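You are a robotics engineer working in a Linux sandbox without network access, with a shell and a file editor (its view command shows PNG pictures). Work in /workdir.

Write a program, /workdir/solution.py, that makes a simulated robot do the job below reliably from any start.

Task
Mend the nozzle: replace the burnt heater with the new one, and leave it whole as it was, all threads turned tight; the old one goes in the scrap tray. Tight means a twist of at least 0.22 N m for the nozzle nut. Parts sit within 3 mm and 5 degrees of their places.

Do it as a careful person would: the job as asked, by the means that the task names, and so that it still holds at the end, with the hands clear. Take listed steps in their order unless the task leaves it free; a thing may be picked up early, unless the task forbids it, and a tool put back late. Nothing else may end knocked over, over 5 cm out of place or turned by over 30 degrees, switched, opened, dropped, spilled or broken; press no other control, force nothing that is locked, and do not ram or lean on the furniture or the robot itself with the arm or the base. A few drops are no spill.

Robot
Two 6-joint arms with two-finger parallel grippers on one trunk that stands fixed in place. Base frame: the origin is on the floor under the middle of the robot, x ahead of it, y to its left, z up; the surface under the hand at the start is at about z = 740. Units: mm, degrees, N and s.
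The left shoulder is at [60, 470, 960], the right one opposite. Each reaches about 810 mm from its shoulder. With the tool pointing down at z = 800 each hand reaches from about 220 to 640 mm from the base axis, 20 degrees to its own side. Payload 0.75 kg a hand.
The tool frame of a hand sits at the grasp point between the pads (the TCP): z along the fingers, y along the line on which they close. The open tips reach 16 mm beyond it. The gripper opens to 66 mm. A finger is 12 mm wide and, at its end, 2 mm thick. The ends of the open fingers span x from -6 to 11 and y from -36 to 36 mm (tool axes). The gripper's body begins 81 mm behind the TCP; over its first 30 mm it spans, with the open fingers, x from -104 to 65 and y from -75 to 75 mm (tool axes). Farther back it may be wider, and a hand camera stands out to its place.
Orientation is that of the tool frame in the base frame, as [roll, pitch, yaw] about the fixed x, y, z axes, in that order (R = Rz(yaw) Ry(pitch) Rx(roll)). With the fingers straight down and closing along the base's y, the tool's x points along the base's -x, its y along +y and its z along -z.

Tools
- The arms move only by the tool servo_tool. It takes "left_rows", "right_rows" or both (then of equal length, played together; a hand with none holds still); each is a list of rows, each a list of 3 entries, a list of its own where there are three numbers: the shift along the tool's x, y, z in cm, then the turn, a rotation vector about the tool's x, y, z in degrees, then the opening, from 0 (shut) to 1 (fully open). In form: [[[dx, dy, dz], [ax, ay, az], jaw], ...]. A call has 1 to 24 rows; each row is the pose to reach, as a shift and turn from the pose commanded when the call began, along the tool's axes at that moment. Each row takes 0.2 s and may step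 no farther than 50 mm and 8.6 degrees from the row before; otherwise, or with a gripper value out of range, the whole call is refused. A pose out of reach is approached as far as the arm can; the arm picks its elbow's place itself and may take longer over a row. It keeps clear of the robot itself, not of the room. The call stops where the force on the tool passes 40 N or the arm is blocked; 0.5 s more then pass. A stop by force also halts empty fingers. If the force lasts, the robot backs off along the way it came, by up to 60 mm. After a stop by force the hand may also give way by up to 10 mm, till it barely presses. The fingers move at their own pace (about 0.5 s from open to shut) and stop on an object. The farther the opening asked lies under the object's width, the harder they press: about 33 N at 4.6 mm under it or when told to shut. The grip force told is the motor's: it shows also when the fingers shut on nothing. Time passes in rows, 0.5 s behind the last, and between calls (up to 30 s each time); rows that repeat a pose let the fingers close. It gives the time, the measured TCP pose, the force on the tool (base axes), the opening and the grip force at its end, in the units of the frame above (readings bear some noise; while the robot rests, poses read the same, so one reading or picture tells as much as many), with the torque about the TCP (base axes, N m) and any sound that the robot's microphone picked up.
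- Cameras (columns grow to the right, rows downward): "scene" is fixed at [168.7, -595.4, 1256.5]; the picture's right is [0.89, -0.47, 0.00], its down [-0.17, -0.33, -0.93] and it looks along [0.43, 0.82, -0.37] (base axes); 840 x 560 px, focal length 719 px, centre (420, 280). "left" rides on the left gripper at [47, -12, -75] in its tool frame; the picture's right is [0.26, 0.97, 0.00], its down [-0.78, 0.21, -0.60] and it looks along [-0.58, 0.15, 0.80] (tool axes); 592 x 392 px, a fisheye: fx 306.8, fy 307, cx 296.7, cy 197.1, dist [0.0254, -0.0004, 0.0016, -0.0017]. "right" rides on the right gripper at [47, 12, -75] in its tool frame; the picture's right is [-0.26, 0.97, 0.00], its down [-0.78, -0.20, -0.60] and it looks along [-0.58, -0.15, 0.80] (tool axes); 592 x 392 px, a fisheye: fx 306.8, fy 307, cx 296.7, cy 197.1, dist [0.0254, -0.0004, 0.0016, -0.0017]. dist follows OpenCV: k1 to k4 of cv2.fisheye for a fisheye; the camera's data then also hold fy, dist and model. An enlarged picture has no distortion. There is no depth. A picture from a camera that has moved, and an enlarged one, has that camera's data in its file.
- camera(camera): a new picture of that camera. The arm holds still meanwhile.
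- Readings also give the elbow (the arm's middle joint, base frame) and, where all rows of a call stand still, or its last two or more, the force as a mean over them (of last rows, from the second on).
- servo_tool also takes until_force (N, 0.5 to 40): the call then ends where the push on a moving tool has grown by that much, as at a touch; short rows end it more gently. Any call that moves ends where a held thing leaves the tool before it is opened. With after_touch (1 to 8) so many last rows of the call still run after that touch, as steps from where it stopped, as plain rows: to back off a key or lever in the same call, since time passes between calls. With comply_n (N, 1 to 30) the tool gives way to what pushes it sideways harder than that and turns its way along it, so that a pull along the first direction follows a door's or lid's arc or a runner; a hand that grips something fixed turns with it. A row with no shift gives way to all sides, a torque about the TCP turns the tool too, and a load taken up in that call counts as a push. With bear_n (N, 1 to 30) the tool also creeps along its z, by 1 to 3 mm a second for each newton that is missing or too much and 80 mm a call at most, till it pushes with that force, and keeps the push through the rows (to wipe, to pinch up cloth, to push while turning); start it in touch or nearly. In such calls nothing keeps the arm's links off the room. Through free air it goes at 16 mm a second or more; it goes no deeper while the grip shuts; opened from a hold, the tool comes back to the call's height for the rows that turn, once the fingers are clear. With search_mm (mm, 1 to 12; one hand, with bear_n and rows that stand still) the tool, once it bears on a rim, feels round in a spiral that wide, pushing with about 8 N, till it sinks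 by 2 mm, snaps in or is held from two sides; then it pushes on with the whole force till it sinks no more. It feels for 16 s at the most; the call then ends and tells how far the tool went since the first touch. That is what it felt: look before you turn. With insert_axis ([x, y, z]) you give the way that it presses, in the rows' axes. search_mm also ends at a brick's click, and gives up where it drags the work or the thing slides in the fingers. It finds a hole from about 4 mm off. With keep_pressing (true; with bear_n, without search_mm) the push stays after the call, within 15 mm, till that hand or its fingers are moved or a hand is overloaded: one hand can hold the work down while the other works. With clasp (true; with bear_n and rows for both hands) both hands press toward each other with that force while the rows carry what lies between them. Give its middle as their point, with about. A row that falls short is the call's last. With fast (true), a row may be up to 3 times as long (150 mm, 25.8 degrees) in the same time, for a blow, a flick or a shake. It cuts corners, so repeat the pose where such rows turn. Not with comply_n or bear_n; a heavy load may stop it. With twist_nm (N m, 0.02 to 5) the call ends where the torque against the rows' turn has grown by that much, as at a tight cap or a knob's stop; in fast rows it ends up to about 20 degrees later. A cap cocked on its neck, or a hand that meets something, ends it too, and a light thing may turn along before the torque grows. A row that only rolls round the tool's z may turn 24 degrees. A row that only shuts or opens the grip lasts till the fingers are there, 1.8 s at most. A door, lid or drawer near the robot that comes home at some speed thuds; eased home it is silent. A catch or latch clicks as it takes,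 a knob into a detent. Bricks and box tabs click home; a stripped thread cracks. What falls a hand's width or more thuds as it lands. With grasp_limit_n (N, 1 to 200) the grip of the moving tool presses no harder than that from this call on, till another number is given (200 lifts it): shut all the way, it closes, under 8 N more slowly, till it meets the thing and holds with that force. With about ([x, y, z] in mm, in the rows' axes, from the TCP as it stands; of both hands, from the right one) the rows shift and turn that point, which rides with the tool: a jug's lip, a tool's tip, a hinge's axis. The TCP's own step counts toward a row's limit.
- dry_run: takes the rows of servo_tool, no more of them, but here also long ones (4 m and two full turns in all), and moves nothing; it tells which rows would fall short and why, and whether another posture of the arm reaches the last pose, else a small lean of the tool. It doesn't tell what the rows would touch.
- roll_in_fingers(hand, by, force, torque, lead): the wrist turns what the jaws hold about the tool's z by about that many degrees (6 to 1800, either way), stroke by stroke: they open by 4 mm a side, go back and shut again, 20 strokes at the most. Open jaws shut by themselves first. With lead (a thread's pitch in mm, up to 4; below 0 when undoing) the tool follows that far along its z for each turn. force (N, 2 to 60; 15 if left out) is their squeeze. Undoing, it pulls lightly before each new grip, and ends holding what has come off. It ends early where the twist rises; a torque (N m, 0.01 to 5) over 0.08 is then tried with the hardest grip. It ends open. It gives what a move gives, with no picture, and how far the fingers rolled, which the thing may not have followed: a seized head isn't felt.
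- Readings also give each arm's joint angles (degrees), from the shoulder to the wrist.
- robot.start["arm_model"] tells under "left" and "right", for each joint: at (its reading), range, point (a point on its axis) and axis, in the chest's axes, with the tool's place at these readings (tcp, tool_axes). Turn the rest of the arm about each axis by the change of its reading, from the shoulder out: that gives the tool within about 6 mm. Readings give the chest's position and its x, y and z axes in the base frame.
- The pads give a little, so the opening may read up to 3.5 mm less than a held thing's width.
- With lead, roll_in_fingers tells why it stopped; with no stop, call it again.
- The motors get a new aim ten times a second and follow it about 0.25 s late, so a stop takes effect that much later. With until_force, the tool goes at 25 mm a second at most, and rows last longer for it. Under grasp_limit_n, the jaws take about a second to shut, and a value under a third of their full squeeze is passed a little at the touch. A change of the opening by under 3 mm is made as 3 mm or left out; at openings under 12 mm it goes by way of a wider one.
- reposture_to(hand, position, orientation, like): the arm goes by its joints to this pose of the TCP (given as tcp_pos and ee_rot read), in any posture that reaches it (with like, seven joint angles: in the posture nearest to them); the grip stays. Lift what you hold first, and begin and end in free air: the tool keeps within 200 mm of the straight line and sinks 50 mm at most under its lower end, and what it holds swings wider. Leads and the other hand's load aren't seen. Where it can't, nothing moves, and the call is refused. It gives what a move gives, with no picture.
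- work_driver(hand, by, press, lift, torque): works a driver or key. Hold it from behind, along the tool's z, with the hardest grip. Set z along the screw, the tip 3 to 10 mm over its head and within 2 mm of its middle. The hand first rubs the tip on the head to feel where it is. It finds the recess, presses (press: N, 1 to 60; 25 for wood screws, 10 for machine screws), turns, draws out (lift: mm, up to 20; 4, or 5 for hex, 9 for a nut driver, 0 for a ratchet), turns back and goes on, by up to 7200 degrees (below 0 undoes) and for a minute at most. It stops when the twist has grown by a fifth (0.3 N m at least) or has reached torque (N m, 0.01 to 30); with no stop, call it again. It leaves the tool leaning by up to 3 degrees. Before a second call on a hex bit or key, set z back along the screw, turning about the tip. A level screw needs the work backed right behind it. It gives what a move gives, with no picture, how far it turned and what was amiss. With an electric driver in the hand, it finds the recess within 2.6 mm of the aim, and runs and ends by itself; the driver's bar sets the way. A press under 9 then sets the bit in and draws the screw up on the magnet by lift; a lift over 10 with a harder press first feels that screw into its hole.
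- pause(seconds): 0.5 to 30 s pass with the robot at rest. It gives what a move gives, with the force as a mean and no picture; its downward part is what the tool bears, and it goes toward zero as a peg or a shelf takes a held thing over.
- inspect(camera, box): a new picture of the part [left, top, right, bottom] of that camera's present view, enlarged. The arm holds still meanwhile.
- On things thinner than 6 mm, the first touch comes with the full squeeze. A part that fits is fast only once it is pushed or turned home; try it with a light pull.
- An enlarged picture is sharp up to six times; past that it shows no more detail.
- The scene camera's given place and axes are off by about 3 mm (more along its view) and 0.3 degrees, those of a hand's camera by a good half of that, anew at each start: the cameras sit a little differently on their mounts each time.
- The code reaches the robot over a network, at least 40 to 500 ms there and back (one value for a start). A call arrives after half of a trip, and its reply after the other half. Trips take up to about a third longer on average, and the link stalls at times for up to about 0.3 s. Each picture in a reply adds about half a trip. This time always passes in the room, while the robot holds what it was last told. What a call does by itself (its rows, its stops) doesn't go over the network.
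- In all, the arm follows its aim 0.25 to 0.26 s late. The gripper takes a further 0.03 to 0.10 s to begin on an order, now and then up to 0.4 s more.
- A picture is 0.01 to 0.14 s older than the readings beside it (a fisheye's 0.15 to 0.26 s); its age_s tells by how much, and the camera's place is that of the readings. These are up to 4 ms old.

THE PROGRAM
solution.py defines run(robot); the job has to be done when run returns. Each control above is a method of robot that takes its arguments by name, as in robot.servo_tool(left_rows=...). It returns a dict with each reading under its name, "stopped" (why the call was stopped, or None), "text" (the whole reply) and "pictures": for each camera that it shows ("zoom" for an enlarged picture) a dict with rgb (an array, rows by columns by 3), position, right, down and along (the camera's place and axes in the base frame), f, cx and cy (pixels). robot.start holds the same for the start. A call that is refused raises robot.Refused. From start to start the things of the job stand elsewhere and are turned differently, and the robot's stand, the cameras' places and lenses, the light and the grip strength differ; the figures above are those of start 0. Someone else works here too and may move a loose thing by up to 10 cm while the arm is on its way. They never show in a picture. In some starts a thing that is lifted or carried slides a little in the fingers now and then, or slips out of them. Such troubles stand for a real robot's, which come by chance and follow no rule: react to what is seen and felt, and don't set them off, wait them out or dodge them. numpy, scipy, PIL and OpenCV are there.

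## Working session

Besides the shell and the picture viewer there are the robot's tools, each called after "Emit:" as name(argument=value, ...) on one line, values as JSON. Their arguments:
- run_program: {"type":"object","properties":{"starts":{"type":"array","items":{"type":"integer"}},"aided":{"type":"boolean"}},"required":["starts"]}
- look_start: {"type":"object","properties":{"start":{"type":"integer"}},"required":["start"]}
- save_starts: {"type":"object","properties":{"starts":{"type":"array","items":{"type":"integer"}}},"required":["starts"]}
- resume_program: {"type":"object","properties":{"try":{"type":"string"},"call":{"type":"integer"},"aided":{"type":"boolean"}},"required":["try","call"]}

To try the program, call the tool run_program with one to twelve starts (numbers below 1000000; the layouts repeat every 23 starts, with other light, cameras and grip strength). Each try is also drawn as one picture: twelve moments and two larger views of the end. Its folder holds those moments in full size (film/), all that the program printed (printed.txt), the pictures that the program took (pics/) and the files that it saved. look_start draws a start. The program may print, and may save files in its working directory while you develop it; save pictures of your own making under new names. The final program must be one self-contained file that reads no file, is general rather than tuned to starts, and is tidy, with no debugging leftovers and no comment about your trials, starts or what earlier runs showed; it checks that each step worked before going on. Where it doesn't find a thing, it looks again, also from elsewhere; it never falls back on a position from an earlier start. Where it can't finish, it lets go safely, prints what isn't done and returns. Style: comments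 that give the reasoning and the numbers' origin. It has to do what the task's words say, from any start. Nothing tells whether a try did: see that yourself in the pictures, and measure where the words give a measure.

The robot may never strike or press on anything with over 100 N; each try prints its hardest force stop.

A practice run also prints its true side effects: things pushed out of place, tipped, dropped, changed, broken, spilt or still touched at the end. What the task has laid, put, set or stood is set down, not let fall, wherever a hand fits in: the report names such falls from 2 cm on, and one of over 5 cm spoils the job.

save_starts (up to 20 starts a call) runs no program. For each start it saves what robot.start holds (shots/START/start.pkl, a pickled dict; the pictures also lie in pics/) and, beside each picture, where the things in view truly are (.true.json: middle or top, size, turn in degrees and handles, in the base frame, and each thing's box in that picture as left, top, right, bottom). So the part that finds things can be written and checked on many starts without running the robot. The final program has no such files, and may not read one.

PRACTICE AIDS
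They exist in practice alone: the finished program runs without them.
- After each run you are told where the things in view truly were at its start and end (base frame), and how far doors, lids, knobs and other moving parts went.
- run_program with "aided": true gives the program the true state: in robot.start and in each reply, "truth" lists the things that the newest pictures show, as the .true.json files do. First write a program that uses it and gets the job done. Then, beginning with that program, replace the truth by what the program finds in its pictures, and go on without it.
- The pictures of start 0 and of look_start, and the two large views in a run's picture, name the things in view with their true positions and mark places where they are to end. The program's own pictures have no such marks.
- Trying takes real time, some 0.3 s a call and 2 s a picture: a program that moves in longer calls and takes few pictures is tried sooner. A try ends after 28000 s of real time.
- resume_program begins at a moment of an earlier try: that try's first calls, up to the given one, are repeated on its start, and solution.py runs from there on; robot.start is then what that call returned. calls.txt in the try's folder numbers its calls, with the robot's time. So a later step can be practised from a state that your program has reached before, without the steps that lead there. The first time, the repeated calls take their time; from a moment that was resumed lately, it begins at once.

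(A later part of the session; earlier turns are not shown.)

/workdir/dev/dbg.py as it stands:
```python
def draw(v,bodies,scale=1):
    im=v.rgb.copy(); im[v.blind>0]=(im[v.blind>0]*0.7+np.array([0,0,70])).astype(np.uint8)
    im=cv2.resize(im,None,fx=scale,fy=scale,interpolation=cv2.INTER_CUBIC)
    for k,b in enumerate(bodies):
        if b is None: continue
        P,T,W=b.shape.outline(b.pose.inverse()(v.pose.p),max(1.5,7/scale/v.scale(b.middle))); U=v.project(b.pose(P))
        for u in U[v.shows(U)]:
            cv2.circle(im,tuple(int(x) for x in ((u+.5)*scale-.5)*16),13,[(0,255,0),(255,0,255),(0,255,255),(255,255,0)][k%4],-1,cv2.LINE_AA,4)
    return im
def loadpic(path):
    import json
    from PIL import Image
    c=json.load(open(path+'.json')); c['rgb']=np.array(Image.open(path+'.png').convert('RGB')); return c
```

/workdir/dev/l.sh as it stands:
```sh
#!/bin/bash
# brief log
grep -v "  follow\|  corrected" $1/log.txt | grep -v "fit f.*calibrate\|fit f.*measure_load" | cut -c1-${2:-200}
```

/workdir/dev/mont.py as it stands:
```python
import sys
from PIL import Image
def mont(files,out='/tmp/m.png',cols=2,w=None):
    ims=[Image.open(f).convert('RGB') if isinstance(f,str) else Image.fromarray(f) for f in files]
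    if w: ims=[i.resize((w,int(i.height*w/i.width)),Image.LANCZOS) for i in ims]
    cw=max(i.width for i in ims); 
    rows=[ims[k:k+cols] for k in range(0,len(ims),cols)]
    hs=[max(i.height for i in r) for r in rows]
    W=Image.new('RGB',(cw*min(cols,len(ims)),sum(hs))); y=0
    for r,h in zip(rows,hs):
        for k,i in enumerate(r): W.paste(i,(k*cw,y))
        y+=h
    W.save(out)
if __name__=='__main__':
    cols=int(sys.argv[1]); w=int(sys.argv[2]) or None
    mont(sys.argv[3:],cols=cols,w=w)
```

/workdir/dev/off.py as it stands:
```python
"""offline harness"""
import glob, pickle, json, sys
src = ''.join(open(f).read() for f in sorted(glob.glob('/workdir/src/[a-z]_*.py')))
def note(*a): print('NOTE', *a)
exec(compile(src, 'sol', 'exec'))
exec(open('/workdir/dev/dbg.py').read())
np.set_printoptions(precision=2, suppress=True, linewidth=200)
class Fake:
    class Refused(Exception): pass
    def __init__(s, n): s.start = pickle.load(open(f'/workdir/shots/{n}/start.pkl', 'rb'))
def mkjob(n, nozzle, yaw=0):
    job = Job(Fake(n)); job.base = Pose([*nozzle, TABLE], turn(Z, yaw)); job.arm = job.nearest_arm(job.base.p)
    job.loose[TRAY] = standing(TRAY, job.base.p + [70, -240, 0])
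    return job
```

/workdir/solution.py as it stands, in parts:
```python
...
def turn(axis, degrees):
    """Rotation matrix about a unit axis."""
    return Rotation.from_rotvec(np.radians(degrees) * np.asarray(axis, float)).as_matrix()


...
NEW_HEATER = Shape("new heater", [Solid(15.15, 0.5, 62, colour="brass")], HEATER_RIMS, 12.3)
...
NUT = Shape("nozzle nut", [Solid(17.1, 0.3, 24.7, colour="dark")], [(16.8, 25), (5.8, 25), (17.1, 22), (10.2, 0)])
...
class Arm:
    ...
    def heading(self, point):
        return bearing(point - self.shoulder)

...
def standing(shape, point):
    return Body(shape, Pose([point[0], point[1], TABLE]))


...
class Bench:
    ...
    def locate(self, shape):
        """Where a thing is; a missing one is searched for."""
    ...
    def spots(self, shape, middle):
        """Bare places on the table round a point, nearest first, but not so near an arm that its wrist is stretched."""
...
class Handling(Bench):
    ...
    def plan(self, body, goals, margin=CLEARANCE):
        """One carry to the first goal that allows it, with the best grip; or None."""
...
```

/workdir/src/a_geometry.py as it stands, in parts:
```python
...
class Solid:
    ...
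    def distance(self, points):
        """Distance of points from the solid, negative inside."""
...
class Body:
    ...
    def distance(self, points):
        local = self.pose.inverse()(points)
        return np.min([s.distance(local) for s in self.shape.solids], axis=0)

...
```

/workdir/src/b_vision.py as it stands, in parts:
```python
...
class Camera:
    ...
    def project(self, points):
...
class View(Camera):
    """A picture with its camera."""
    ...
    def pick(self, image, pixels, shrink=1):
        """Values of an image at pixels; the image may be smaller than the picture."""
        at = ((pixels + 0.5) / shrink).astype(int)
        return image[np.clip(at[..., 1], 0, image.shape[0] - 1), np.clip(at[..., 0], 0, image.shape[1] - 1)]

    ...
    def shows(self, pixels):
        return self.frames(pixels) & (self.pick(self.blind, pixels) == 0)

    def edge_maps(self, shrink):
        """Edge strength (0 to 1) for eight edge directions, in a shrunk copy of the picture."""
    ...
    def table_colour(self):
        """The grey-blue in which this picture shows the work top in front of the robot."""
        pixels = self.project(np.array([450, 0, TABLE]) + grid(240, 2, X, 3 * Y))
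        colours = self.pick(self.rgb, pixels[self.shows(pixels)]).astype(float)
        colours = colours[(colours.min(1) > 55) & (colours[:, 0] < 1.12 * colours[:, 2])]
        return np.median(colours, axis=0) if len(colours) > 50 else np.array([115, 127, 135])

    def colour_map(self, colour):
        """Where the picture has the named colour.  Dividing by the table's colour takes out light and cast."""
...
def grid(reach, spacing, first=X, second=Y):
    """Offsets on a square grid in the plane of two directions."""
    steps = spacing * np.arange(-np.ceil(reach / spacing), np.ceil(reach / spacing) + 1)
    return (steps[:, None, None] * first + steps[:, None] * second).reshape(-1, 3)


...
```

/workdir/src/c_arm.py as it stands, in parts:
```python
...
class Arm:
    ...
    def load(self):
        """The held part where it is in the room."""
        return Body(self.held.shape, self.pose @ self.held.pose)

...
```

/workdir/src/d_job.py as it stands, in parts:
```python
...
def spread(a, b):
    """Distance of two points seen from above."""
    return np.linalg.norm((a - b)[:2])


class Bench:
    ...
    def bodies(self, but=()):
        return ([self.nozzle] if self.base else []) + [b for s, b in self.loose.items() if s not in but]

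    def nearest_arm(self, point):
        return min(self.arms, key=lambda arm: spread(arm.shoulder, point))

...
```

```bash
cd /workdir; cat > /tmp/t2.py <<'EOF'
exec(open('/workdir/dev/off.py').read())
from PIL import Image
ims=[]
for f in ['runs/013_start0/pics/131_left','runs/013_start0/pics/133_left']:
    v = View(loadpic(f)); im = v.rgb.copy()
    t = v.colour_map('table'); e = cv2.resize(v.edge_maps(2).max(0), (592,392))
    im2 = im.copy(); im2[t<.5] = (255,0,0); im2[e>.35]=(0,255,0)
    print(v.table_colour())
    ims.append(np.vstack([im, im2]))
Image.fromarray(np.hstack(ims)).save('/tmp/m.png')
EOF
python3 /tmp/t2.py
```

```text
[136. 151. 158.]
[135. 148. 155.]
```

View /tmp/m.png

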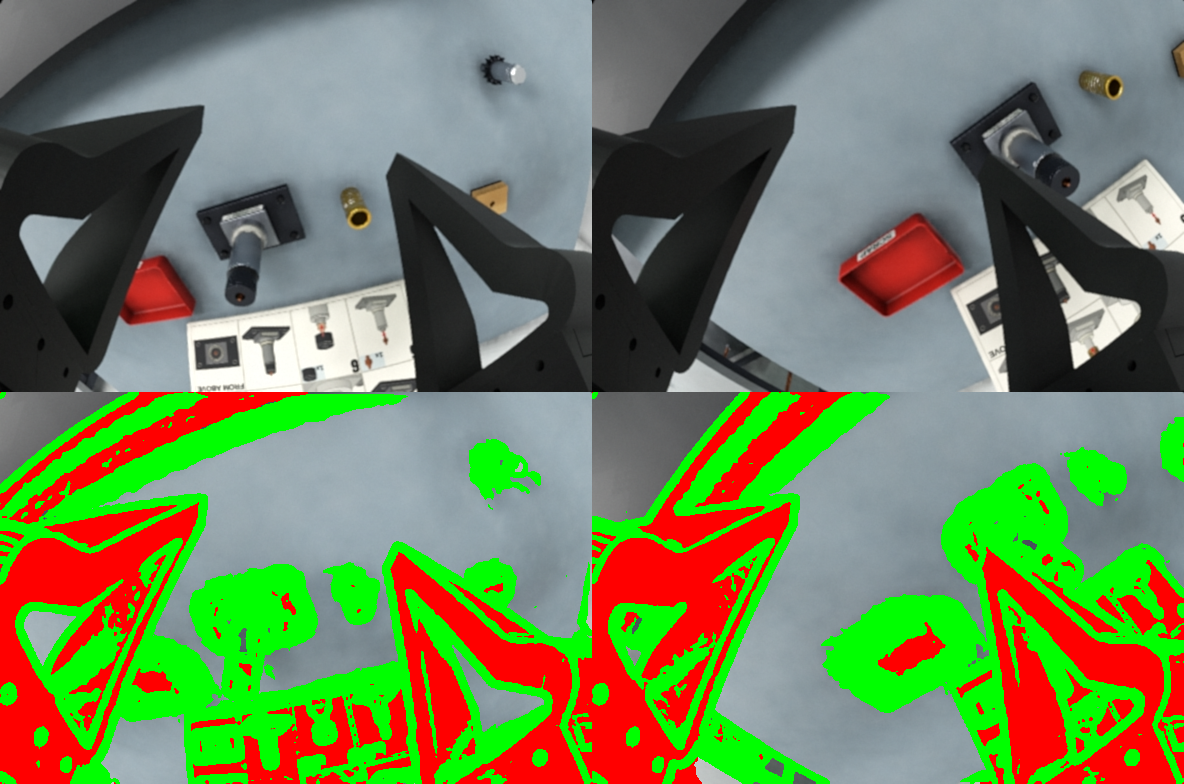

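```bash
cd /workdir; cat > /tmp/t2.py <<'EOF'
exec(open('/workdir/dev/off.py').read())
job = mkjob(0, (490, 200)); job.stack[NUT] = 125.3
job.loose[NEW_HEATER] = standing(NEW_HEATER, [494, 349])
v = View(loadpic('runs/013_start0/pics/131_left'))
job.stand_off = lambda *a: None
job.arm.view = lambda: v
middle = job.base.p - 150 * turn(Z, job.arm.heading(job.base.p)) @ X
print(middle)
sp = job.spots(NUT, middle); print(len(sp), sp[:10])
body = job.locate(NUT)
print(job.plan(body, [standing(NUT, s) for s in sp[:15]]))
EOF
python3 /tmp/t2.py; diff <(sed -n '/def spots/,/def is_on_post/p' runs/013_start0/solution.py) <(cat src/[a-z]_*.py | sed -n '/def spots/,/def is_on_post/p')
```

```text
[362.95 279.74 740.  ]
0 []
None
```

```bash
cd /workdir; cat >> /tmp/t2.py <<'EOF'
places = middle + grid(200, 25)
room = np.min([body.distance(places + 5 * Z) for body in job.bodies([NUT])], axis=0)
p2 = [place for place in places[room > 70] if spread(place, job.nearest_arm(place).shoulder) > 390]
print(len(places), (room>70).sum(), len(p2))
for p in sorted(p2, key=lambda p: spread(p, middle))[:20]:
    offsets = grid(42, 3); pixels = v.project(p + offsets[np.linalg.norm(offsets, axis=1) < 42])
    print(p, v.shows(pixels).all(), v.pick(v.colour_map("table"), pixels).mean(), v.pick(v.edge_maps(2).max(0), pixels, 2).max(), pixels.mean(0))
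EOF
python3 /tmp/t2.py
```

```text
[362.95 279.74 740.  ]
0 []
None
289 183 42
[362.95 204.74 740.  ] True 0.9277504 0.9363214123398527 [220.99 139.34]
[362.95 179.74 740.  ] True 0.7011494 0.9391179878733303 [203.95 144.53]
[337.95 179.74 740.  ] True 0.54844004 0.9378983898737473 [197.48 127.33]
[362.95 154.74 740.  ] True 0.43513957 0.9400750269540242 [187.58 149.68]
[337.95 154.74 740.  ] True 0.22167487 0.9378983898737473 [180.95 132.84]
[312.95 154.74 740.  ] True 0.37110016 0.9337948279146597 [174.35 115.6 ]
[362.95 129.74 740.  ] True 0.1904762 0.9400750269540242 [171.95 154.74]
[337.95 129.74 740.  ] True 0.009852217 0.9378983898737473 [165.18 138.29]
[312.95 129.74 740.  ] True 0.27750412 0.9333085155860946 [158.48 121.45]
[287.95 129.74 740.  ] True 0.64203614 0.9333085155860946 [151.87 104.28]
[362.95 104.74 740.  ] True 0.019704433 0.9399298313191886 [157.07 159.69]
[337.95 104.74 740.  ] True 0.0 0.8783998911035938 [150.2  143.65]
[262.95 129.74 740.  ] True 0.86206895 0.931408914929449 [145.43  86.9 ]
[462.95 429.74 740.  ] True 0.56157637 0.9421992597724279 [398.46 166.22]
[312.95 104.74 740.  ] True 0.20197044 0.9324718537542102 [143.42 127.21]
[287.95 104.74 740.  ] True 0.5632184 0.9324718537542102 [136.76 110.46]
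[362.95  79.74 740.  ] True 0.0 0.8754492165599068 [142.95 164.51]
[262.95 104.74 740.  ] True 0.8029557 0.931408914929449 [130.27  93.49]
[337.95  79.74 740.  ] True 0.0 0.847062322199371 [136.02 148.87]
[387.95  79.74 740.  ] True 0.03448276 0.9399298313191886 [149.92 179.7 ]
```

```bash
cd /workdir; dev/l.sh runs/013_start14 170 | head -70
```

```text
[12s #4] fit f001 find_nozzle<survey nozzle 0.75 [483.84  98.64 739.99] axis [0.03 0.01]
[12s #5] fit f002 search<survey scrap tray 0.57 [ 557.02 -138.23  739.9 ] axis [-0.02 -0.14]
[12s #6] fit f003 sight<examine scrap tray 0.56 [ 555.99 -151.03  735.18] axis [ 0.31 -0.12]
[12s #7] fit f004 search<survey new heater 0.67 [316.7  101.21 739.96] axis [-0.  0.]
[12s #8] fit f005 sight<examine new heater 0.72 [316.6   99.48 740.04] axis [ 0.46 -0.32]
[34s #15] fit f008 sight<examine new heater 0.62 [317.62  94.16 743.72] axis [0.01 0.98]
[36s #17] fit f009 sight<examine new heater 0.68 [317.29  94.22 743.44] axis [-0.06  0.86]
[45s #22]   held [-0.2   1.1   3.04] axis [-15.81   0.26] was [0.38 0.34 1.23] [-14.95  -0.05] opening 29.10
[50s #23] NOTE DROPPING at [379.46 219.68 932.13]
[51s #24] TEXT ['heard: thud']
[60s #30] fit f011 search<<genexpr> new heater 0.62 [565.87 360.2  755.15] axis [-38.86  42.1 ]
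[60s #31] fit f012 sight<examine new heater 0.78 [559.22 354.71 757.4 ] axis [-39.93  40.56]
[67s #35] NOTE bring new heater left tilt 90.00 from [537.62 376.66 753.86] [-0.7   0.71 -0.11] to [359.72  28.46 755.15] [1. 0. 0.]
[83s #39] fit f013 sight<examine None
[83s #39] NOTE TROUBLE the new heater is not where it was
[98s #43] fit f014 search<<genexpr> new heater 0.67 [564.93 360.97 755.16] axis [-39.43  41.57]
[98s #44] fit f015 sight<examine new heater 0.78 [558.92 356.86 757.39] axis [-40.15  40.36]
[105s #48] NOTE bring new heater left tilt 90.00 from [537.2  378.69 753.87] [-0.7   0.7  -0.11] to [359.72  28.46 755.15] [1. 0. 0.]
[122s #52] fit f016 sight<examine new heater 0.05 [596.18 400.8  758.37] axis [-40.65  39.81]
[122s #52] NOTE TROUBLE the new heater is not where it was
[137s #56] fit f017 search<<genexpr> new heater 0.70 [343.27 103.63 755.15] axis [46.66 33.25]
[137s #57] fit f018 sight<examine new heater 0.79 [346.09 102.42 760.22] axis [45.03 35.08]
[140s #59] NOTE bring new heater left tilt 42.00 from [370.45 121.4  757.57] [ 0.79  0.61 -0.09] to [451.72 243.52 771.  ] [0. 0. 1.]
[150s #62] fit f019 sight<examine new heater 0.05 [448.37 128.27 747.52] axis [-44.64 -35.34]
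[150s #62] NOTE TROUBLE the new heater is not where it was
[160s #65] fit f020 search<<genexpr> new heater 0.69 [342.32 104.   755.15] axis [46.5  33.47]
[160s #66] fit f021 sight<examine new heater 0.79 [345.03 103.12 760.34] axis [45.13 34.97]
[163s #68] NOTE bring new heater left tilt 42.00 from [369.45 122.04 757.74] [ 0.79  0.61 -0.08] to [451.72 243.52 771.  ] [0. 0. 1.]
[173s #71] fit f022 sight<examine new heater 0.06 [471.52 143.8  739.78] axis [-47.04 -32.57]
[173s #71] NOTE TROUBLE the new heater is not where it was
[183s #74] fit f023 search<<genexpr> new heater 0.68 [560.3  356.06 755.15] axis [-38.7   42.25]
[183s #75] fit f024 sight<examine new heater 0.75 [556.32 354.44 760.18] axis [-40.01  40.51]
[190s #79] NOTE bring new heater left tilt 90.00 from [534.67 376.36 756.72] [-0.7   0.71 -0.11] to [359.72  28.46 755.15] [1. 0. 0.]
[207s #83] fit f025 sight<examine new heater 0.04 [594.54 397.71 760.74] axis [-40.11  40.23]
[207s #83] NOTE TROUBLE the new heater is not where it was
[222s #87] fit f026 search<<genexpr> new heater 0.65 [343.29 103.25 755.16] axis [46.17 33.93]
[222s #88] fit f027 sight<examine new heater 0.79 [348.81  98.51 757.8 ] axis [45.04 35.08]
[225s #90] NOTE bring new heater left tilt 42.00 from [373.18 117.49 755.17] [ 0.79  0.61 -0.08] to [451.72 243.52 771.  ] [0. 0. 1.]
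[235s #93] fit f028 sight<examine new heater 0.06 [456.63 119.84 750.78] axis [-50.72 -26.53]
[235s #93] NOTE TROUBLE the new heater is not where it was
[244s #96] fit f029 search<<genexpr> new heater 0.69 [342.14 102.22 755.16] axis [46.07 34.06]
[244s #97] fit f030 sight<examine new heater 0.79 [344.42 101.86 760.85] axis [45.11 34.96]
[248s #99] NOTE bring new heater left tilt 42.00 from [368.83 120.78 758.12] [ 0.79  0.61 -0.09] to [451.72 268.52 771.  ] [0. 0. 1.]
[258s #102] fit f031 sight<examine new heater 0.08 [446.75 100.46 756.73] axis [-42.39 -38.16]
[258s #102] NOTE TROUBLE the new heater is not where it was
[268s #105] fit f032 search<<genexpr> new heater 0.64 [503.77 368.51 755.15] axis [39.76 41.26]
[268s #106] fit f033 sight<examine new heater 0.49 [503.16 368.49 748.69] axis [38.19 40.33]
[271s #108] NOTE bring new heater left tilt 42.00 from [523.82 390.31 756.31] [0.67 0.7  0.25] to [451.72 243.52 771.  ] [0. 0. 1.]
[282s #111] fit f034 sight<examine new heater 0.04 [557.17 409.91 748.14] axis [ 7.47 54.79]
[282s #111] NOTE TROUBLE the new heater is not where it was
[292s #114] fit f035 search<<genexpr> new heater 0.56 [345.35  99.74 755.15] axis [46.95 32.84]
[292s #115] fit f036 sight<examine new heater 0.78 [347.22  99.84 757.86] axis [45.37 34.63]
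[296s #117] NOTE bring new heater left tilt 42.00 from [371.77 118.58 755.16] [ 0.79  0.6  -0.09] to [451.72 243.52 771.  ] [0. 0. 1.]
[305s #120] fit f037 sight<examine new heater 0.06 [454.68 119.2  750.55] axis [-50.77 -26.36]
[305s #120] NOTE TROUBLE the new heater is not where it was
[315s #123] fit f038 search<<genexpr> new heater 0.63 [555.88 352.12 755.15] axis [-42.33  38.61]
[315s #124] fit f039 sight<examine new heater 0.64 [551.94 350.52 759.03] axis [-40.07  40.46]
[323s #128] NOTE bring new heater left tilt 90.00 from [530.26 372.41 755.59] [-0.7   0.71 -0.11] to [359.72  28.46 755.15] [1. 0. 0.]
[339s #132] fit f040 sight<examine new heater 0.05 [592.46 394.16 761.1 ] axis [-41.13  39.45]
[339s #132] NOTE TROUBLE the new heater is not where it was
[354s #136] fit f041 search<<genexpr> new heater 0.70 [560.73 356.88 755.16] axis [-40.76  40.27]
[354s #137] fit f042 sight<examine new heater 0.78 [557.15 356.07 762.63] axis [-40.19  40.32]
[361s #141] NOTE bring new heater left tilt 90.00 from [535.4  377.89 759.12] [-0.7   0.7  -0.11] to [359.72  28.46 755.15] [1. 0. 0.]
[378s #145] fit f043 sight<examine new heater 0.07 [594.02 402.95 763.62] axis [-39.47  40.03]
[378s #145] NOTE TROUBLE the new heater is not where it was
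[393s #149] fit f044 search<<genexpr> new heater 0.63 [558.44 354.92 755.16] axis [-42.24  38.71]
[393s #150] fit f045 sight<examine new heater 0.66 [553.17 352.69 761.9 ] axis [-40.3  40.2]
[401s #154] NOTE bring new heater left tilt 90.00 from [531.37 374.43 758.35] [-0.7   0.7  -0.11] to [359.72  28.46 755.15] [1. 0. 0.]
[417s #158] fit f046 sight<examine new heater 0.05 [589.78 398.01 764.53] axis [-40.01  39.55]
[417s #158] NOTE TROUBLE the new heater is not where it was
```

```bash
cd /workdir; dev/l.sh runs/013_start5 190 | grep -v "grip\|stroke" | head -90
```

```text
[12s #4] fit f001 find_nozzle<survey nozzle 0.70 [489.61 106.99 743.97] axis [ 0.08 -0.04]
[12s #5] fit f002 search<survey scrap tray 0.78 [ 568.2  -122.21  735.28] axis [0.23 0.01]
[12s #6] fit f003 sight<examine scrap tray 0.76 [ 571.3  -116.74  732.09] axis [ 0.08 -0.6 ]
[12s #7] fit f004 search<survey new heater 0.73 [456.43 238.32 739.97] axis [-0.  0.]
[12s #8] fit f005 sight<examine new heater 0.71 [451.68 221.41 748.51] axis [-0.04 -0.65]
[36s #15] fit f008 sight<examine new heater 0.62 [458.98 223.95 739.69] axis [-2.15  0.12]
[38s #17] fit f009 sight<examine new heater 0.69 [456.86 225.05 740.59] axis [-0.41 -0.21]
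[51s #25]   held [ 0.25 -0.74 -0.31] axis [-15.61  -0.17] was [-0.15  0.7  -0.24] [-15.11  -0.13] opening 29.00
[55s #26] NOTE DROPPING at [374.91 200.72 935.55]
[57s #27] TEXT ['heard: thud']
[66s #33] fit f011 search<<genexpr> new heater 0.77 [369.27 216.94 755.15] axis [-15.52  55.15]
[66s #34] fit f012 sight<examine new heater 0.69 [369.4  217.17 759.59] axis [-15.9   55.04]
[69s #36] NOTE bring new heater left tilt 50.00 from [360.8  246.95 759.55] [-0.28  0.96 -0.  ] to [451.16 249.34 771.  ] [0. 0. 1.]
[83s #40] fit f013 sight<examine new heater 0.63 [380.53 215.78 762.43] axis [-16.89  54.72]
[85s #42] fit f014 sight<examine new heater 0.65 [381.17 216.12 762.11] axis [-17.03  54.67]
[95s #48]   held [-4.47 -0.78  7.81] axis [-49.43  -0.33] was [-2.98  0.87  7.74] [-49.7   -0.13] opening 29.00
[106s #51]   held [-4.35 -0.74  7.72] axis [-49.35  -0.28] was [-4.47 -0.78  7.81] [-49.43  -0.33] opening 29.00
[116s #58] fit f017 sight<examine new heater 0.70 [454.16 247.02 742.62] axis [-1.9  -0.64]
[116s #58] NOTE RECOVERED new heater
[116s #59] NOTE TRUTH [('new heater', [449.0, 236.0, 771.0], 0), ('cover tube', [490.0, 100.0, 825.0], 0), ('nozzle nut', [490.0, 100.0, 872.0], 0)]
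[126s #63] fit f019 find_on_post<nut_height nozzle nut 0.68 [490.13 101.86 859.29] axis [0.29 0.01]
[126s #63] NOTE on post nozzle nut 119.29
[198s #99] fit f022 find_on_post<nut_height nozzle nut 0.69 [489.91 102.34 865.21] axis [0.21 0.05]
[198s #99] NOTE on post nozzle nut 125.21
[220s #108]   held [-0.89 -0.78 -1.8 ] axis [-15.1   -0.28] was [-0.79 -0.04 -0.05] [-14.65  -0.26] opening 32.80
[225s #109] NOTE DROPPING at [349.58 198.92 937.91]
[227s #110] TEXT ['heard: thud']
[236s #116] fit f025 search<<genexpr> nozzle nut 0.73 [369.47 151.48 739.99] axis [-0. -0.]
[236s #117] fit f026 sight<examine nozzle nut 0.62 [368.81 152.73 743.55] axis [-0.54  0.38]
[236s #117] fit f027 examine<search nozzle nut 0.52 [369.33 151.97 766.42] axis [-0.17  0.49]
[236s #117] NOTE RECOVERED nozzle nut
[236s #118] NOTE TRUTH [('new heater', [449.0, 236.0, 771.0], 0), ('cover tube', [490.0, 100.0, 825.0], 0), ('nozzle nut', [371.0, 154.0, 753.0], 0)]
[245s #122] fit f028 sight<examine nozzle nut 0.63 [372.87 155.93 740.48] axis [ 0.05 -0.22]
[245s #122] fit f029 examine<confirm nozzle nut 0.54 [372.54 156.03 766.03] axis [-0.06  0.09]
[248s #124] fit f030 sight<examine nozzle nut 0.68 [372.68 156.17 741.15] axis [-0.44 -0.79]
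[248s #124] fit f031 examine<confirm nozzle nut 0.57 [372.1  156.14 766.82] axis [0.46 0.72]
[257s #129]   held [ 0.7  -0.57  1.01] axis [-13.91   0.53] was [ 0.19 -0.32  0.68] [-14.96  -0.13] opening 32.30
[264s #131] NOTE DROPPING at [476.48 397.53 932.76]
[265s #132] TEXT ['heard: thud']
[274s #138] fit f033 search<<genexpr> nozzle nut 0.71 [586.55 363.5  739.99] axis [-0. -0.]
[274s #139] fit f034 sight<examine nozzle nut 0.65 [586.81 363.73 740.36] axis [ 0.5  -0.26]
[274s #139] fit f035 examine<search nozzle nut 0.54 [586.61 363.65 765.9 ] axis [-0.33  0.43]
[274s #139] NOTE RECOVERED nozzle nut
[274s #140] NOTE TRUTH [('new heater', [449.0, 236.0, 771.0], 0), ('cover tube', [490.0, 100.0, 825.0], 0), ('nozzle nut', [586.0, 367.0, 753.0], 0)]
[300s #151]   held [-0.17 -0.71 -1.44] axis [-14.4    0.27] was [-0.22 -0.38  0.5 ] [-15.27   0.17] opening 37.20
[306s #152] NOTE DROPPING at [449.06 371.85 934.88]
[307s #153] TEXT ['heard: thud']
[316s #159] fit f038 search<<genexpr> cover tube 0.47 [358.33 467.89 739.99] axis [-0. -0.]
[316s #160] fit f039 sight<examine cover tube 0.25 [361.75 480.52 742.93] axis [-1.26 -6.33]
[316s #160] fit f040 examine<search cover tube 0.23 [359.8  470.76 814.64] axis [ 1.54 10.77]
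[316s #160] fit f041 search<<genexpr> cover tube 0.79 [1075.34 -372.48  759.1 ] axis [40.02 41.  ]
[316s #161] fit f042 sight<examine cover tube 0.47 [1082.55 -378.62  760.04] axis [38.93 41.84]
[316s #161] fit f043 examine<search cover tube 0.45 [1129.47 -330.81  754.7 ] axis [-38.94 -41.83]
[316s #161] fit f044 search<<genexpr> cover tube 0.70 [1040.81 -340.19  759.1 ] axis [39.58 41.43]
[316s #162] fit f045 sight<examine cover tube 0.49 [1032.75 -332.45  769.5 ] axis [38.95 41.81]
[316s #162] fit f046 examine<search cover tube 0.46 [1075.97 -281.05  765.81] axis [-38.97 -41.8 ]
[355s #166] NOTE TROUBLE the cover tube is out of reach
[363s #170] NOTE TROUBLE the cover tube is out of reach
[371s #174] NOTE TROUBLE the cover tube is out of reach
[379s #178] NOTE TROUBLE the cover tube is out of reach
[387s #182] NOTE TROUBLE the cover tube is out of reach
[396s #186] NOTE TROUBLE the cover tube is out of reach
[404s #190] NOTE TROUBLE the cover tube is out of reach
[412s #194] NOTE TROUBLE the cover tube is out of reach
[420s #198] NOTE TROUBLE the cover tube is out of reach
[428s #202] NOTE TROUBLE the cover tube is out of reach
[436s #206] NOTE TROUBLE the cover tube is out of reach
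[445s #210] NOTE TROUBLE the cover tube is out of reach
[453s #214] NOTE TROUBLE the cover tube is out of reach
[461s #218] NOTE TROUBLE the cover tube is out of reach
[461s #218] NOTE FAILED the cover tube could not be brought to its place
[470s #222] NOTE FAILED the cover tube is out of reach
[474s #223] END
```

```bash
cd /workdir; python3 dev/mont.py 3 520 runs/013_start14/f0{11,12,13,17,18,19}.jpg runs/013_start5/f0{38,41,45}.jpg
```

```text
(no output)
```

View /tmp/m.png

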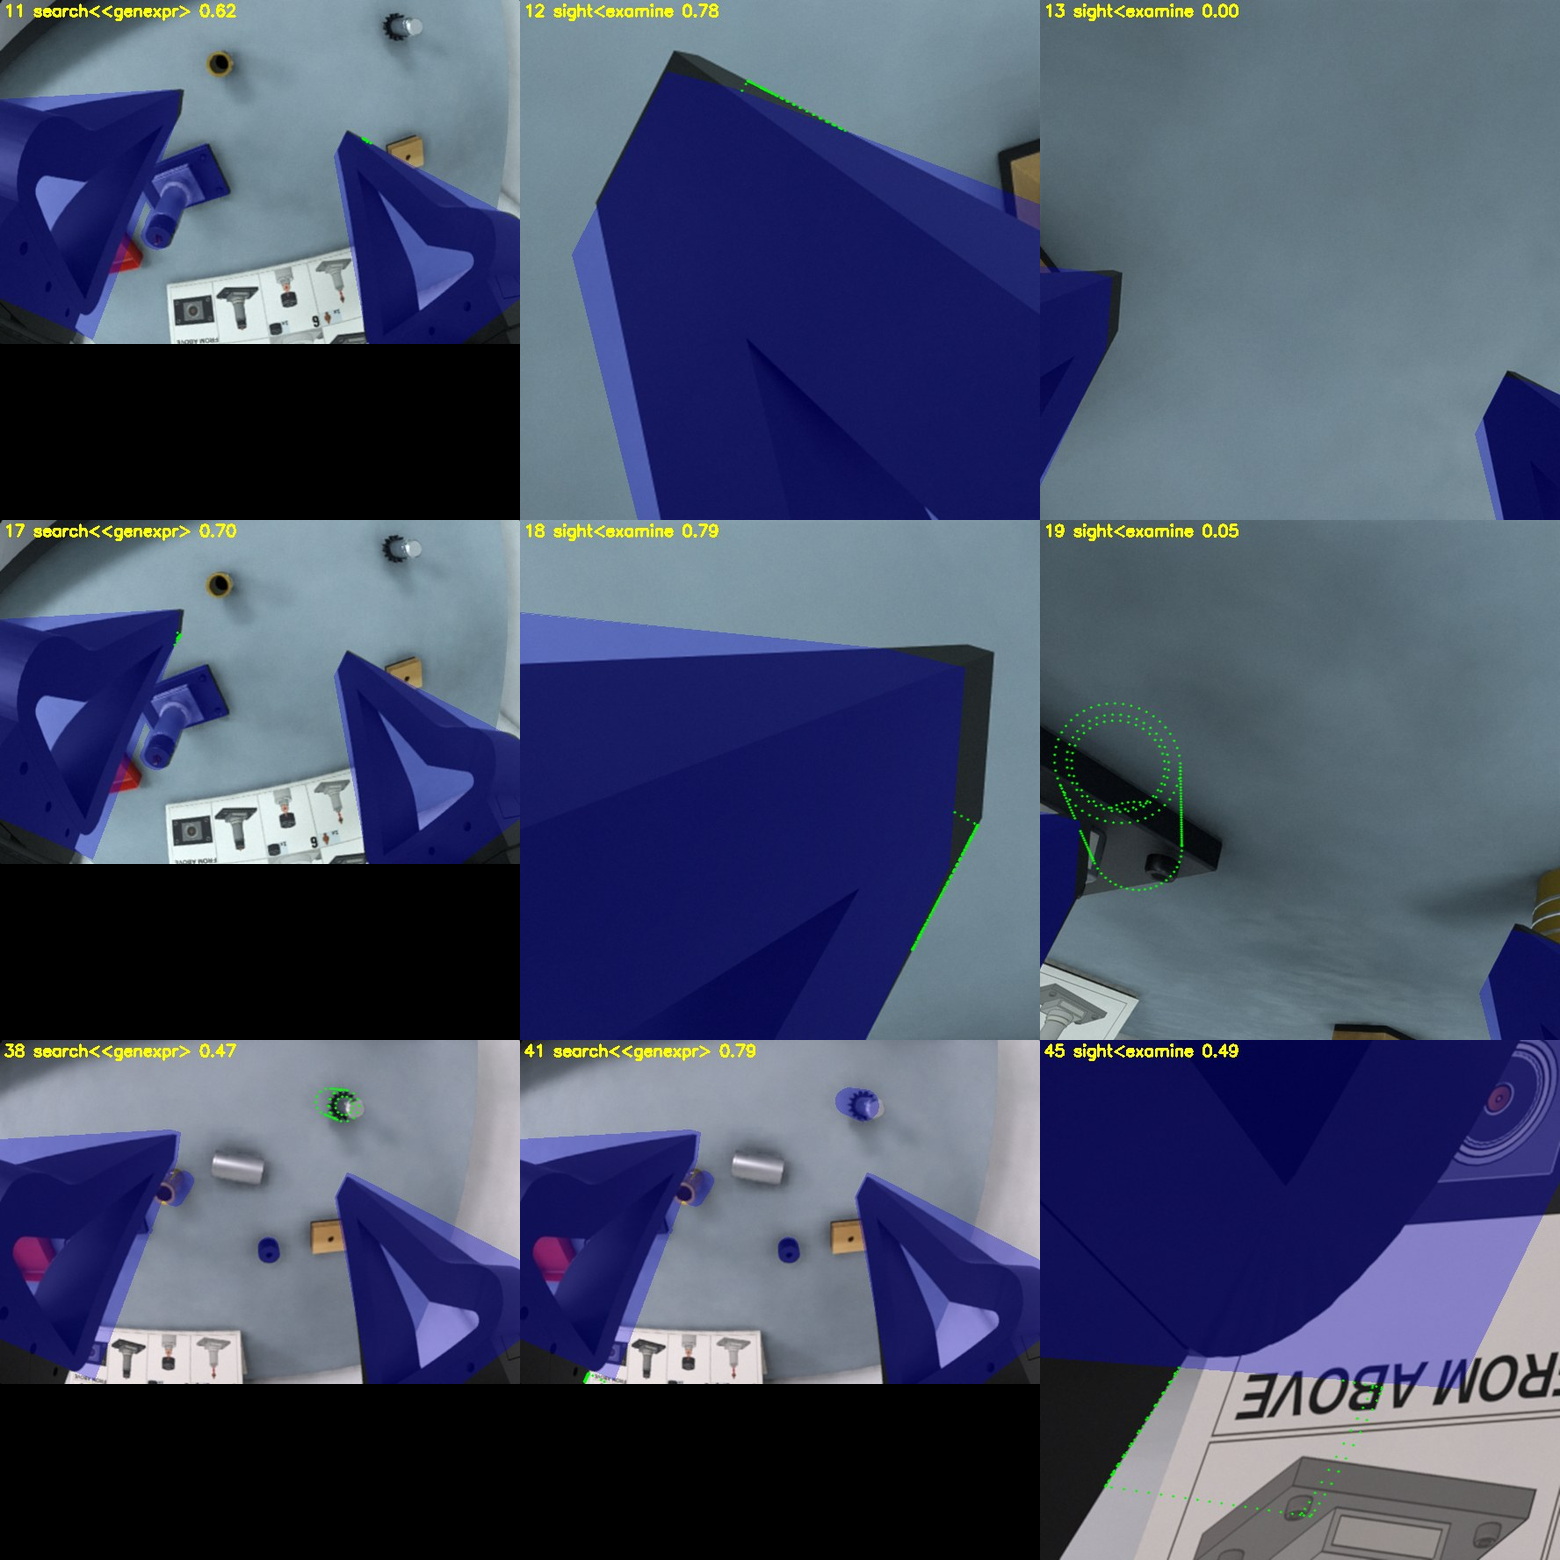

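```bash
cd /workdir; python3 - <<'EOF'
import json,glob
for n in (0,2,7,10,14):
    f=glob.glob(f'shots/{n}/pics/*scene*.true.json')[0]
    t=json.load(open(f)); t=t['things'] if isinstance(t,dict) else t
    print(n)
    for x in t: print('  ',{k:v for k,v in x.items()})
EOF
```

```text
0
   {'name': 'insulating ring', 'centre': [490.0, 200.0, 787.0], 'size': [44.0, 44.0, 10.0], 'yaw': -90.0, 'tilt': 0, 'foot_top_z': [782.0, 792.0], 'box': [335, 361, 368, 380]}
   {'name': 'new heater', 'centre': [617.0, 241.0, 771.0], 'size': [30.0, 30.0, 62.0], 'yaw': 145.0, 'tilt': 0, 'foot_top_z': [740.0, 802.0], 'box': [410, 323, 431, 370]}
   {'name': 'cover tube', 'centre': [490.0, 200.0, 825.0], 'size': [38.0, 38.0, 67.0], 'yaw': -90.0, 'tilt': 0, 'foot_top_z': [792.0, 859.0], 'box': [335, 318, 366, 372]}
   {'name': 'copper tip', 'centre': [490.0, 200.0, 877.0], 'size': [17.0, 17.0, 36.0], 'yaw': -90.0, 'tilt': 0, 'foot_top_z': [859.0, 895.0], 'box': [345, 294, 353, 304]}
   {'name': 'nozzle nut', 'centre': [490.0, 200.0, 872.0], 'size': [34.0, 34.0, 25.0], 'yaw': -90.0, 'tilt': 0, 'foot_top_z': [859.0, 884.0], 'box': [336, 297, 363, 325]}
   {'name': 'scrap', 'top': [560.0, -40.0, 744.0], 'size': [154.0, 114.0], 'yaw': -90.0}
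   {'name': 'geared core', 'centre': [360.0, 580.0, 780.0], 'size': [39.0, 40.0, 80.0], 'yaw': -81.0, 'tilt': 0, 'foot_top_z': [740.0, 820.0], 'box': [182, 269, 206, 316]}
   {'name': 'scrap tray', 'centre': [560.0, -40.0, 757.0], 'size': [160.0, 120.0, 35.0], 'yaw': -90.0, 'tilt': 0, 'foot_top_z': [740.0, 775.0], 'box': [416, 411, 578, 538]}
   {'name': 'tip holder', 'centre': [570.0, 570.0, 751.0], 'size': [60.0, 50.0, 22.0], 'yaw': -90.0, 'tilt': 0, 'foot_top_z': [740.0, 762.0], 'box': [294, 276, 332, 303]}
2
   {'name': 'insulating ring', 'centre': [490.0, -100.0, 787.0], 'size': [44.0, 44.0, 10.0], 'yaw': -90.0, 'tilt': 0, 'foot_top_z': [782.0, 792.0], 'box': [396, 420, 435, 443]}
   {'name': 'new heater', 'centre': [553.0, 41.0, 771.0], 'size': [30.0, 30.0, 62.0], 'yaw': 146.0, 'tilt': 0, 'foot_top_z': [740.0, 802.0], 'box': [284, 463, 318, 533]}
   {'name': 'cover tube', 'centre': [490.0, -100.0, 825.0], 'size': [38.0, 38.0, 67.0], 'yaw': -90.0, 'tilt': 0, 'foot_top_z': [792.0, 859.0], 'box': [398, 368, 433, 433]}
   {'name': 'copper tip', 'centre': [490.0, -100.0, 877.0], 'size': [17.0, 17.0, 36.0], 'yaw': -90.0, 'tilt': 0, 'foot_top_z': [859.0, 895.0], 'box': [411, 340, 420, 352]}
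   {'name': 'nozzle nut', 'centre': [490.0, -100.0, 872.0], 'size': [34.0, 34.0, 25.0], 'yaw': -90.0, 'tilt': 0, 'foot_top_z': [859.0, 884.0], 'box': [399, 343, 432, 378]}
   {'name': 'scrap', 'top': [560.0, -340.0, 744.0], 'size': [154.0, 114.0], 'yaw': -90.0}
   {'name': 'geared core', 'centre': [360.0, 280.0, 780.0], 'size': [39.0, 40.0, 80.0], 'yaw': -81.0, 'tilt': 0, 'foot_top_z': [740.0, 820.0]}
7
   {'name': 'insulating ring', 'centre': [490.0, -150.0, 787.0], 'size': [44.0, 44.0, 10.0], 'yaw': -90.0, 'tilt': 0, 'foot_top_z': [782.0, 792.0], 'box': [372, 415, 410, 436]}
   {'name': 'new heater', 'centre': [529.0, 98.0, 771.0], 'size': [30.0, 30.0, 62.0], 'yaw': 47.0, 'tilt': 0, 'foot_top_z': [740.0, 802.0], 'box': [152, 447, 188, 513]}
   {'name': 'cover tube', 'centre': [490.0, -150.0, 825.0], 'size': [38.0, 38.0, 67.0], 'yaw': -90.0, 'tilt': 0, 'foot_top_z': [792.0, 859.0], 'box': [374, 364, 408, 427]}
   {'name': 'copper tip', 'centre': [490.0, -150.0, 877.0], 'size': [17.0, 17.0, 36.0], 'yaw': -90.0, 'tilt': 0, 'foot_top_z': [859.0, 895.0], 'box': [386, 337, 394, 348]}
   {'name': 'nozzle nut', 'centre': [490.0, -150.0, 872.0], 'size': [34.0, 34.0, 25.0], 'yaw': -90.0, 'tilt': 0, 'foot_top_z': [859.0, 884.0], 'box': [375, 341, 405, 373]}
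   {'name': 'scrap', 'top': [560.0, -390.0, 744.0], 'size': [154.0, 114.0], 'yaw': -90.0}
   {'name': 'geared core', 'centre': [360.0, 230.0, 780.0], 'size': [39.0, 40.0, 80.0], 'yaw': -81.0, 'tilt': 0, 'foot_top_z': [740.0, 820.0]}
   {'name': 'scrap tray', 'centre': [560.0, -390.0, 757.0], 'size': [160.0, 120.0, 35.0], 'yaw': -90.0, 'tilt': 0, 'foot_top_z': [740.0, 775.0], 'box': [447, 346, 584, 420]}
10
   {'name': 'insulating ring', 'centre': [540.0, 150.0, 787.0], 'size': [44.0, 44.0, 10.0], 'yaw': -90.0, 'tilt': 0, 'foot_top_z': [782.0, 792.0], 'box': [425, 340, 455, 354]}
   {'name': 'new heater', 'centre': [447.0, 72.0, 771.0], 'size': [30.0, 30.0, 62.0], 'yaw': -127.0, 'tilt': 0, 'foot_top_z': [740.0, 802.0], 'box': [361, 353, 384, 403]}
   {'name': 'cover tube', 'centre': [540.0, 150.0, 825.0], 'size': [38.0, 38.0, 67.0], 'yaw': -90.0, 'tilt': 0, 'foot_top_z': [792.0, 859.0], 'box': [427, 298, 454, 347]}
   {'name': 'copper tip', 'centre': [540.0, 150.0, 877.0], 'size': [17.0, 17.0, 36.0], 'yaw': -90.0, 'tilt': 0, 'foot_top_z': [859.0, 895.0], 'box': [437, 275, 444, 284]}
   {'name': 'nozzle nut', 'centre': [540.0, 150.0, 872.0], 'size': [34.0, 34.0, 25.0], 'yaw': -90.0, 'tilt': 0, 'foot_top_z': [859.0, 884.0], 'box': [429, 279, 453, 303]}
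   {'name': 'scrap', 'top': [610.0, -90.0, 744.0], 'size': [154.0, 114.0], 'yaw': -90.0}
   {'name': 'geared core', 'centre': [410.0, 530.0, 780.0], 'size': [39.0, 40.0, 80.0], 'yaw': -81.0, 'tilt': 0, 'foot_top_z': [740.0, 820.0], 'box': [365, 253, 385, 293]}
   {'name': 'scrap tray', 'centre': [610.0, -90.0, 757.0], 'size': [160.0, 120.0, 35.0], 'yaw': -90.0, 'tilt': 0, 'foot_top_z': [740.0, 775.0], 'box': [449, 405, 567, 508]}
14
   {'name': 'insulating ring', 'centre': [490.0, 100.0, 787.0], 'size': [44.0, 44.0, 10.0], 'yaw': -90.0, 'tilt': 0, 'foot_top_z': [782.0, 792.0], 'box': [363, 403, 398, 422]}
   {'name': 'new heater', 'centre': [322.0, 102.0, 771.0], 'size': [30.0, 30.0, 62.0], 'yaw': -42.0, 'tilt': 0, 'foot_top_z': [740.0, 802.0], 'box': [499, 407, 526, 464]}
   {'name': 'cover tube', 'centre': [490.0, 100.0, 825.0], 'size': [38.0, 38.0, 67.0], 'yaw': -90.0, 'tilt': 0, 'foot_top_z': [792.0, 859.0], 'box': [363, 356, 395, 414]}
   {'name': 'copper tip', 'centre': [490.0, 100.0, 877.0], 'size': [17.0, 17.0, 36.0], 'yaw': -90.0, 'tilt': 0, 'foot_top_z': [859.0, 895.0], 'box': [374, 331, 383, 341]}
   {'name': 'nozzle nut', 'centre': [490.0, 100.0, 872.0], 'size': [34.0, 34.0, 25.0], 'yaw': -90.0, 'tilt': 0, 'foot_top_z': [859.0, 884.0], 'box': [364, 334, 393, 364]}
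   {'name': 'scrap', 'top': [560.0, -140.0, 744.0], 'size': [154.0, 114.0], 'yaw': -90.0}
   {'name': 'geared core', 'centre': [360.0, 480.0, 780.0], 'size': [39.0, 40.0, 80.0], 'yaw': -81.0, 'tilt': 0, 'foot_top_z': [740.0, 820.0]}
```

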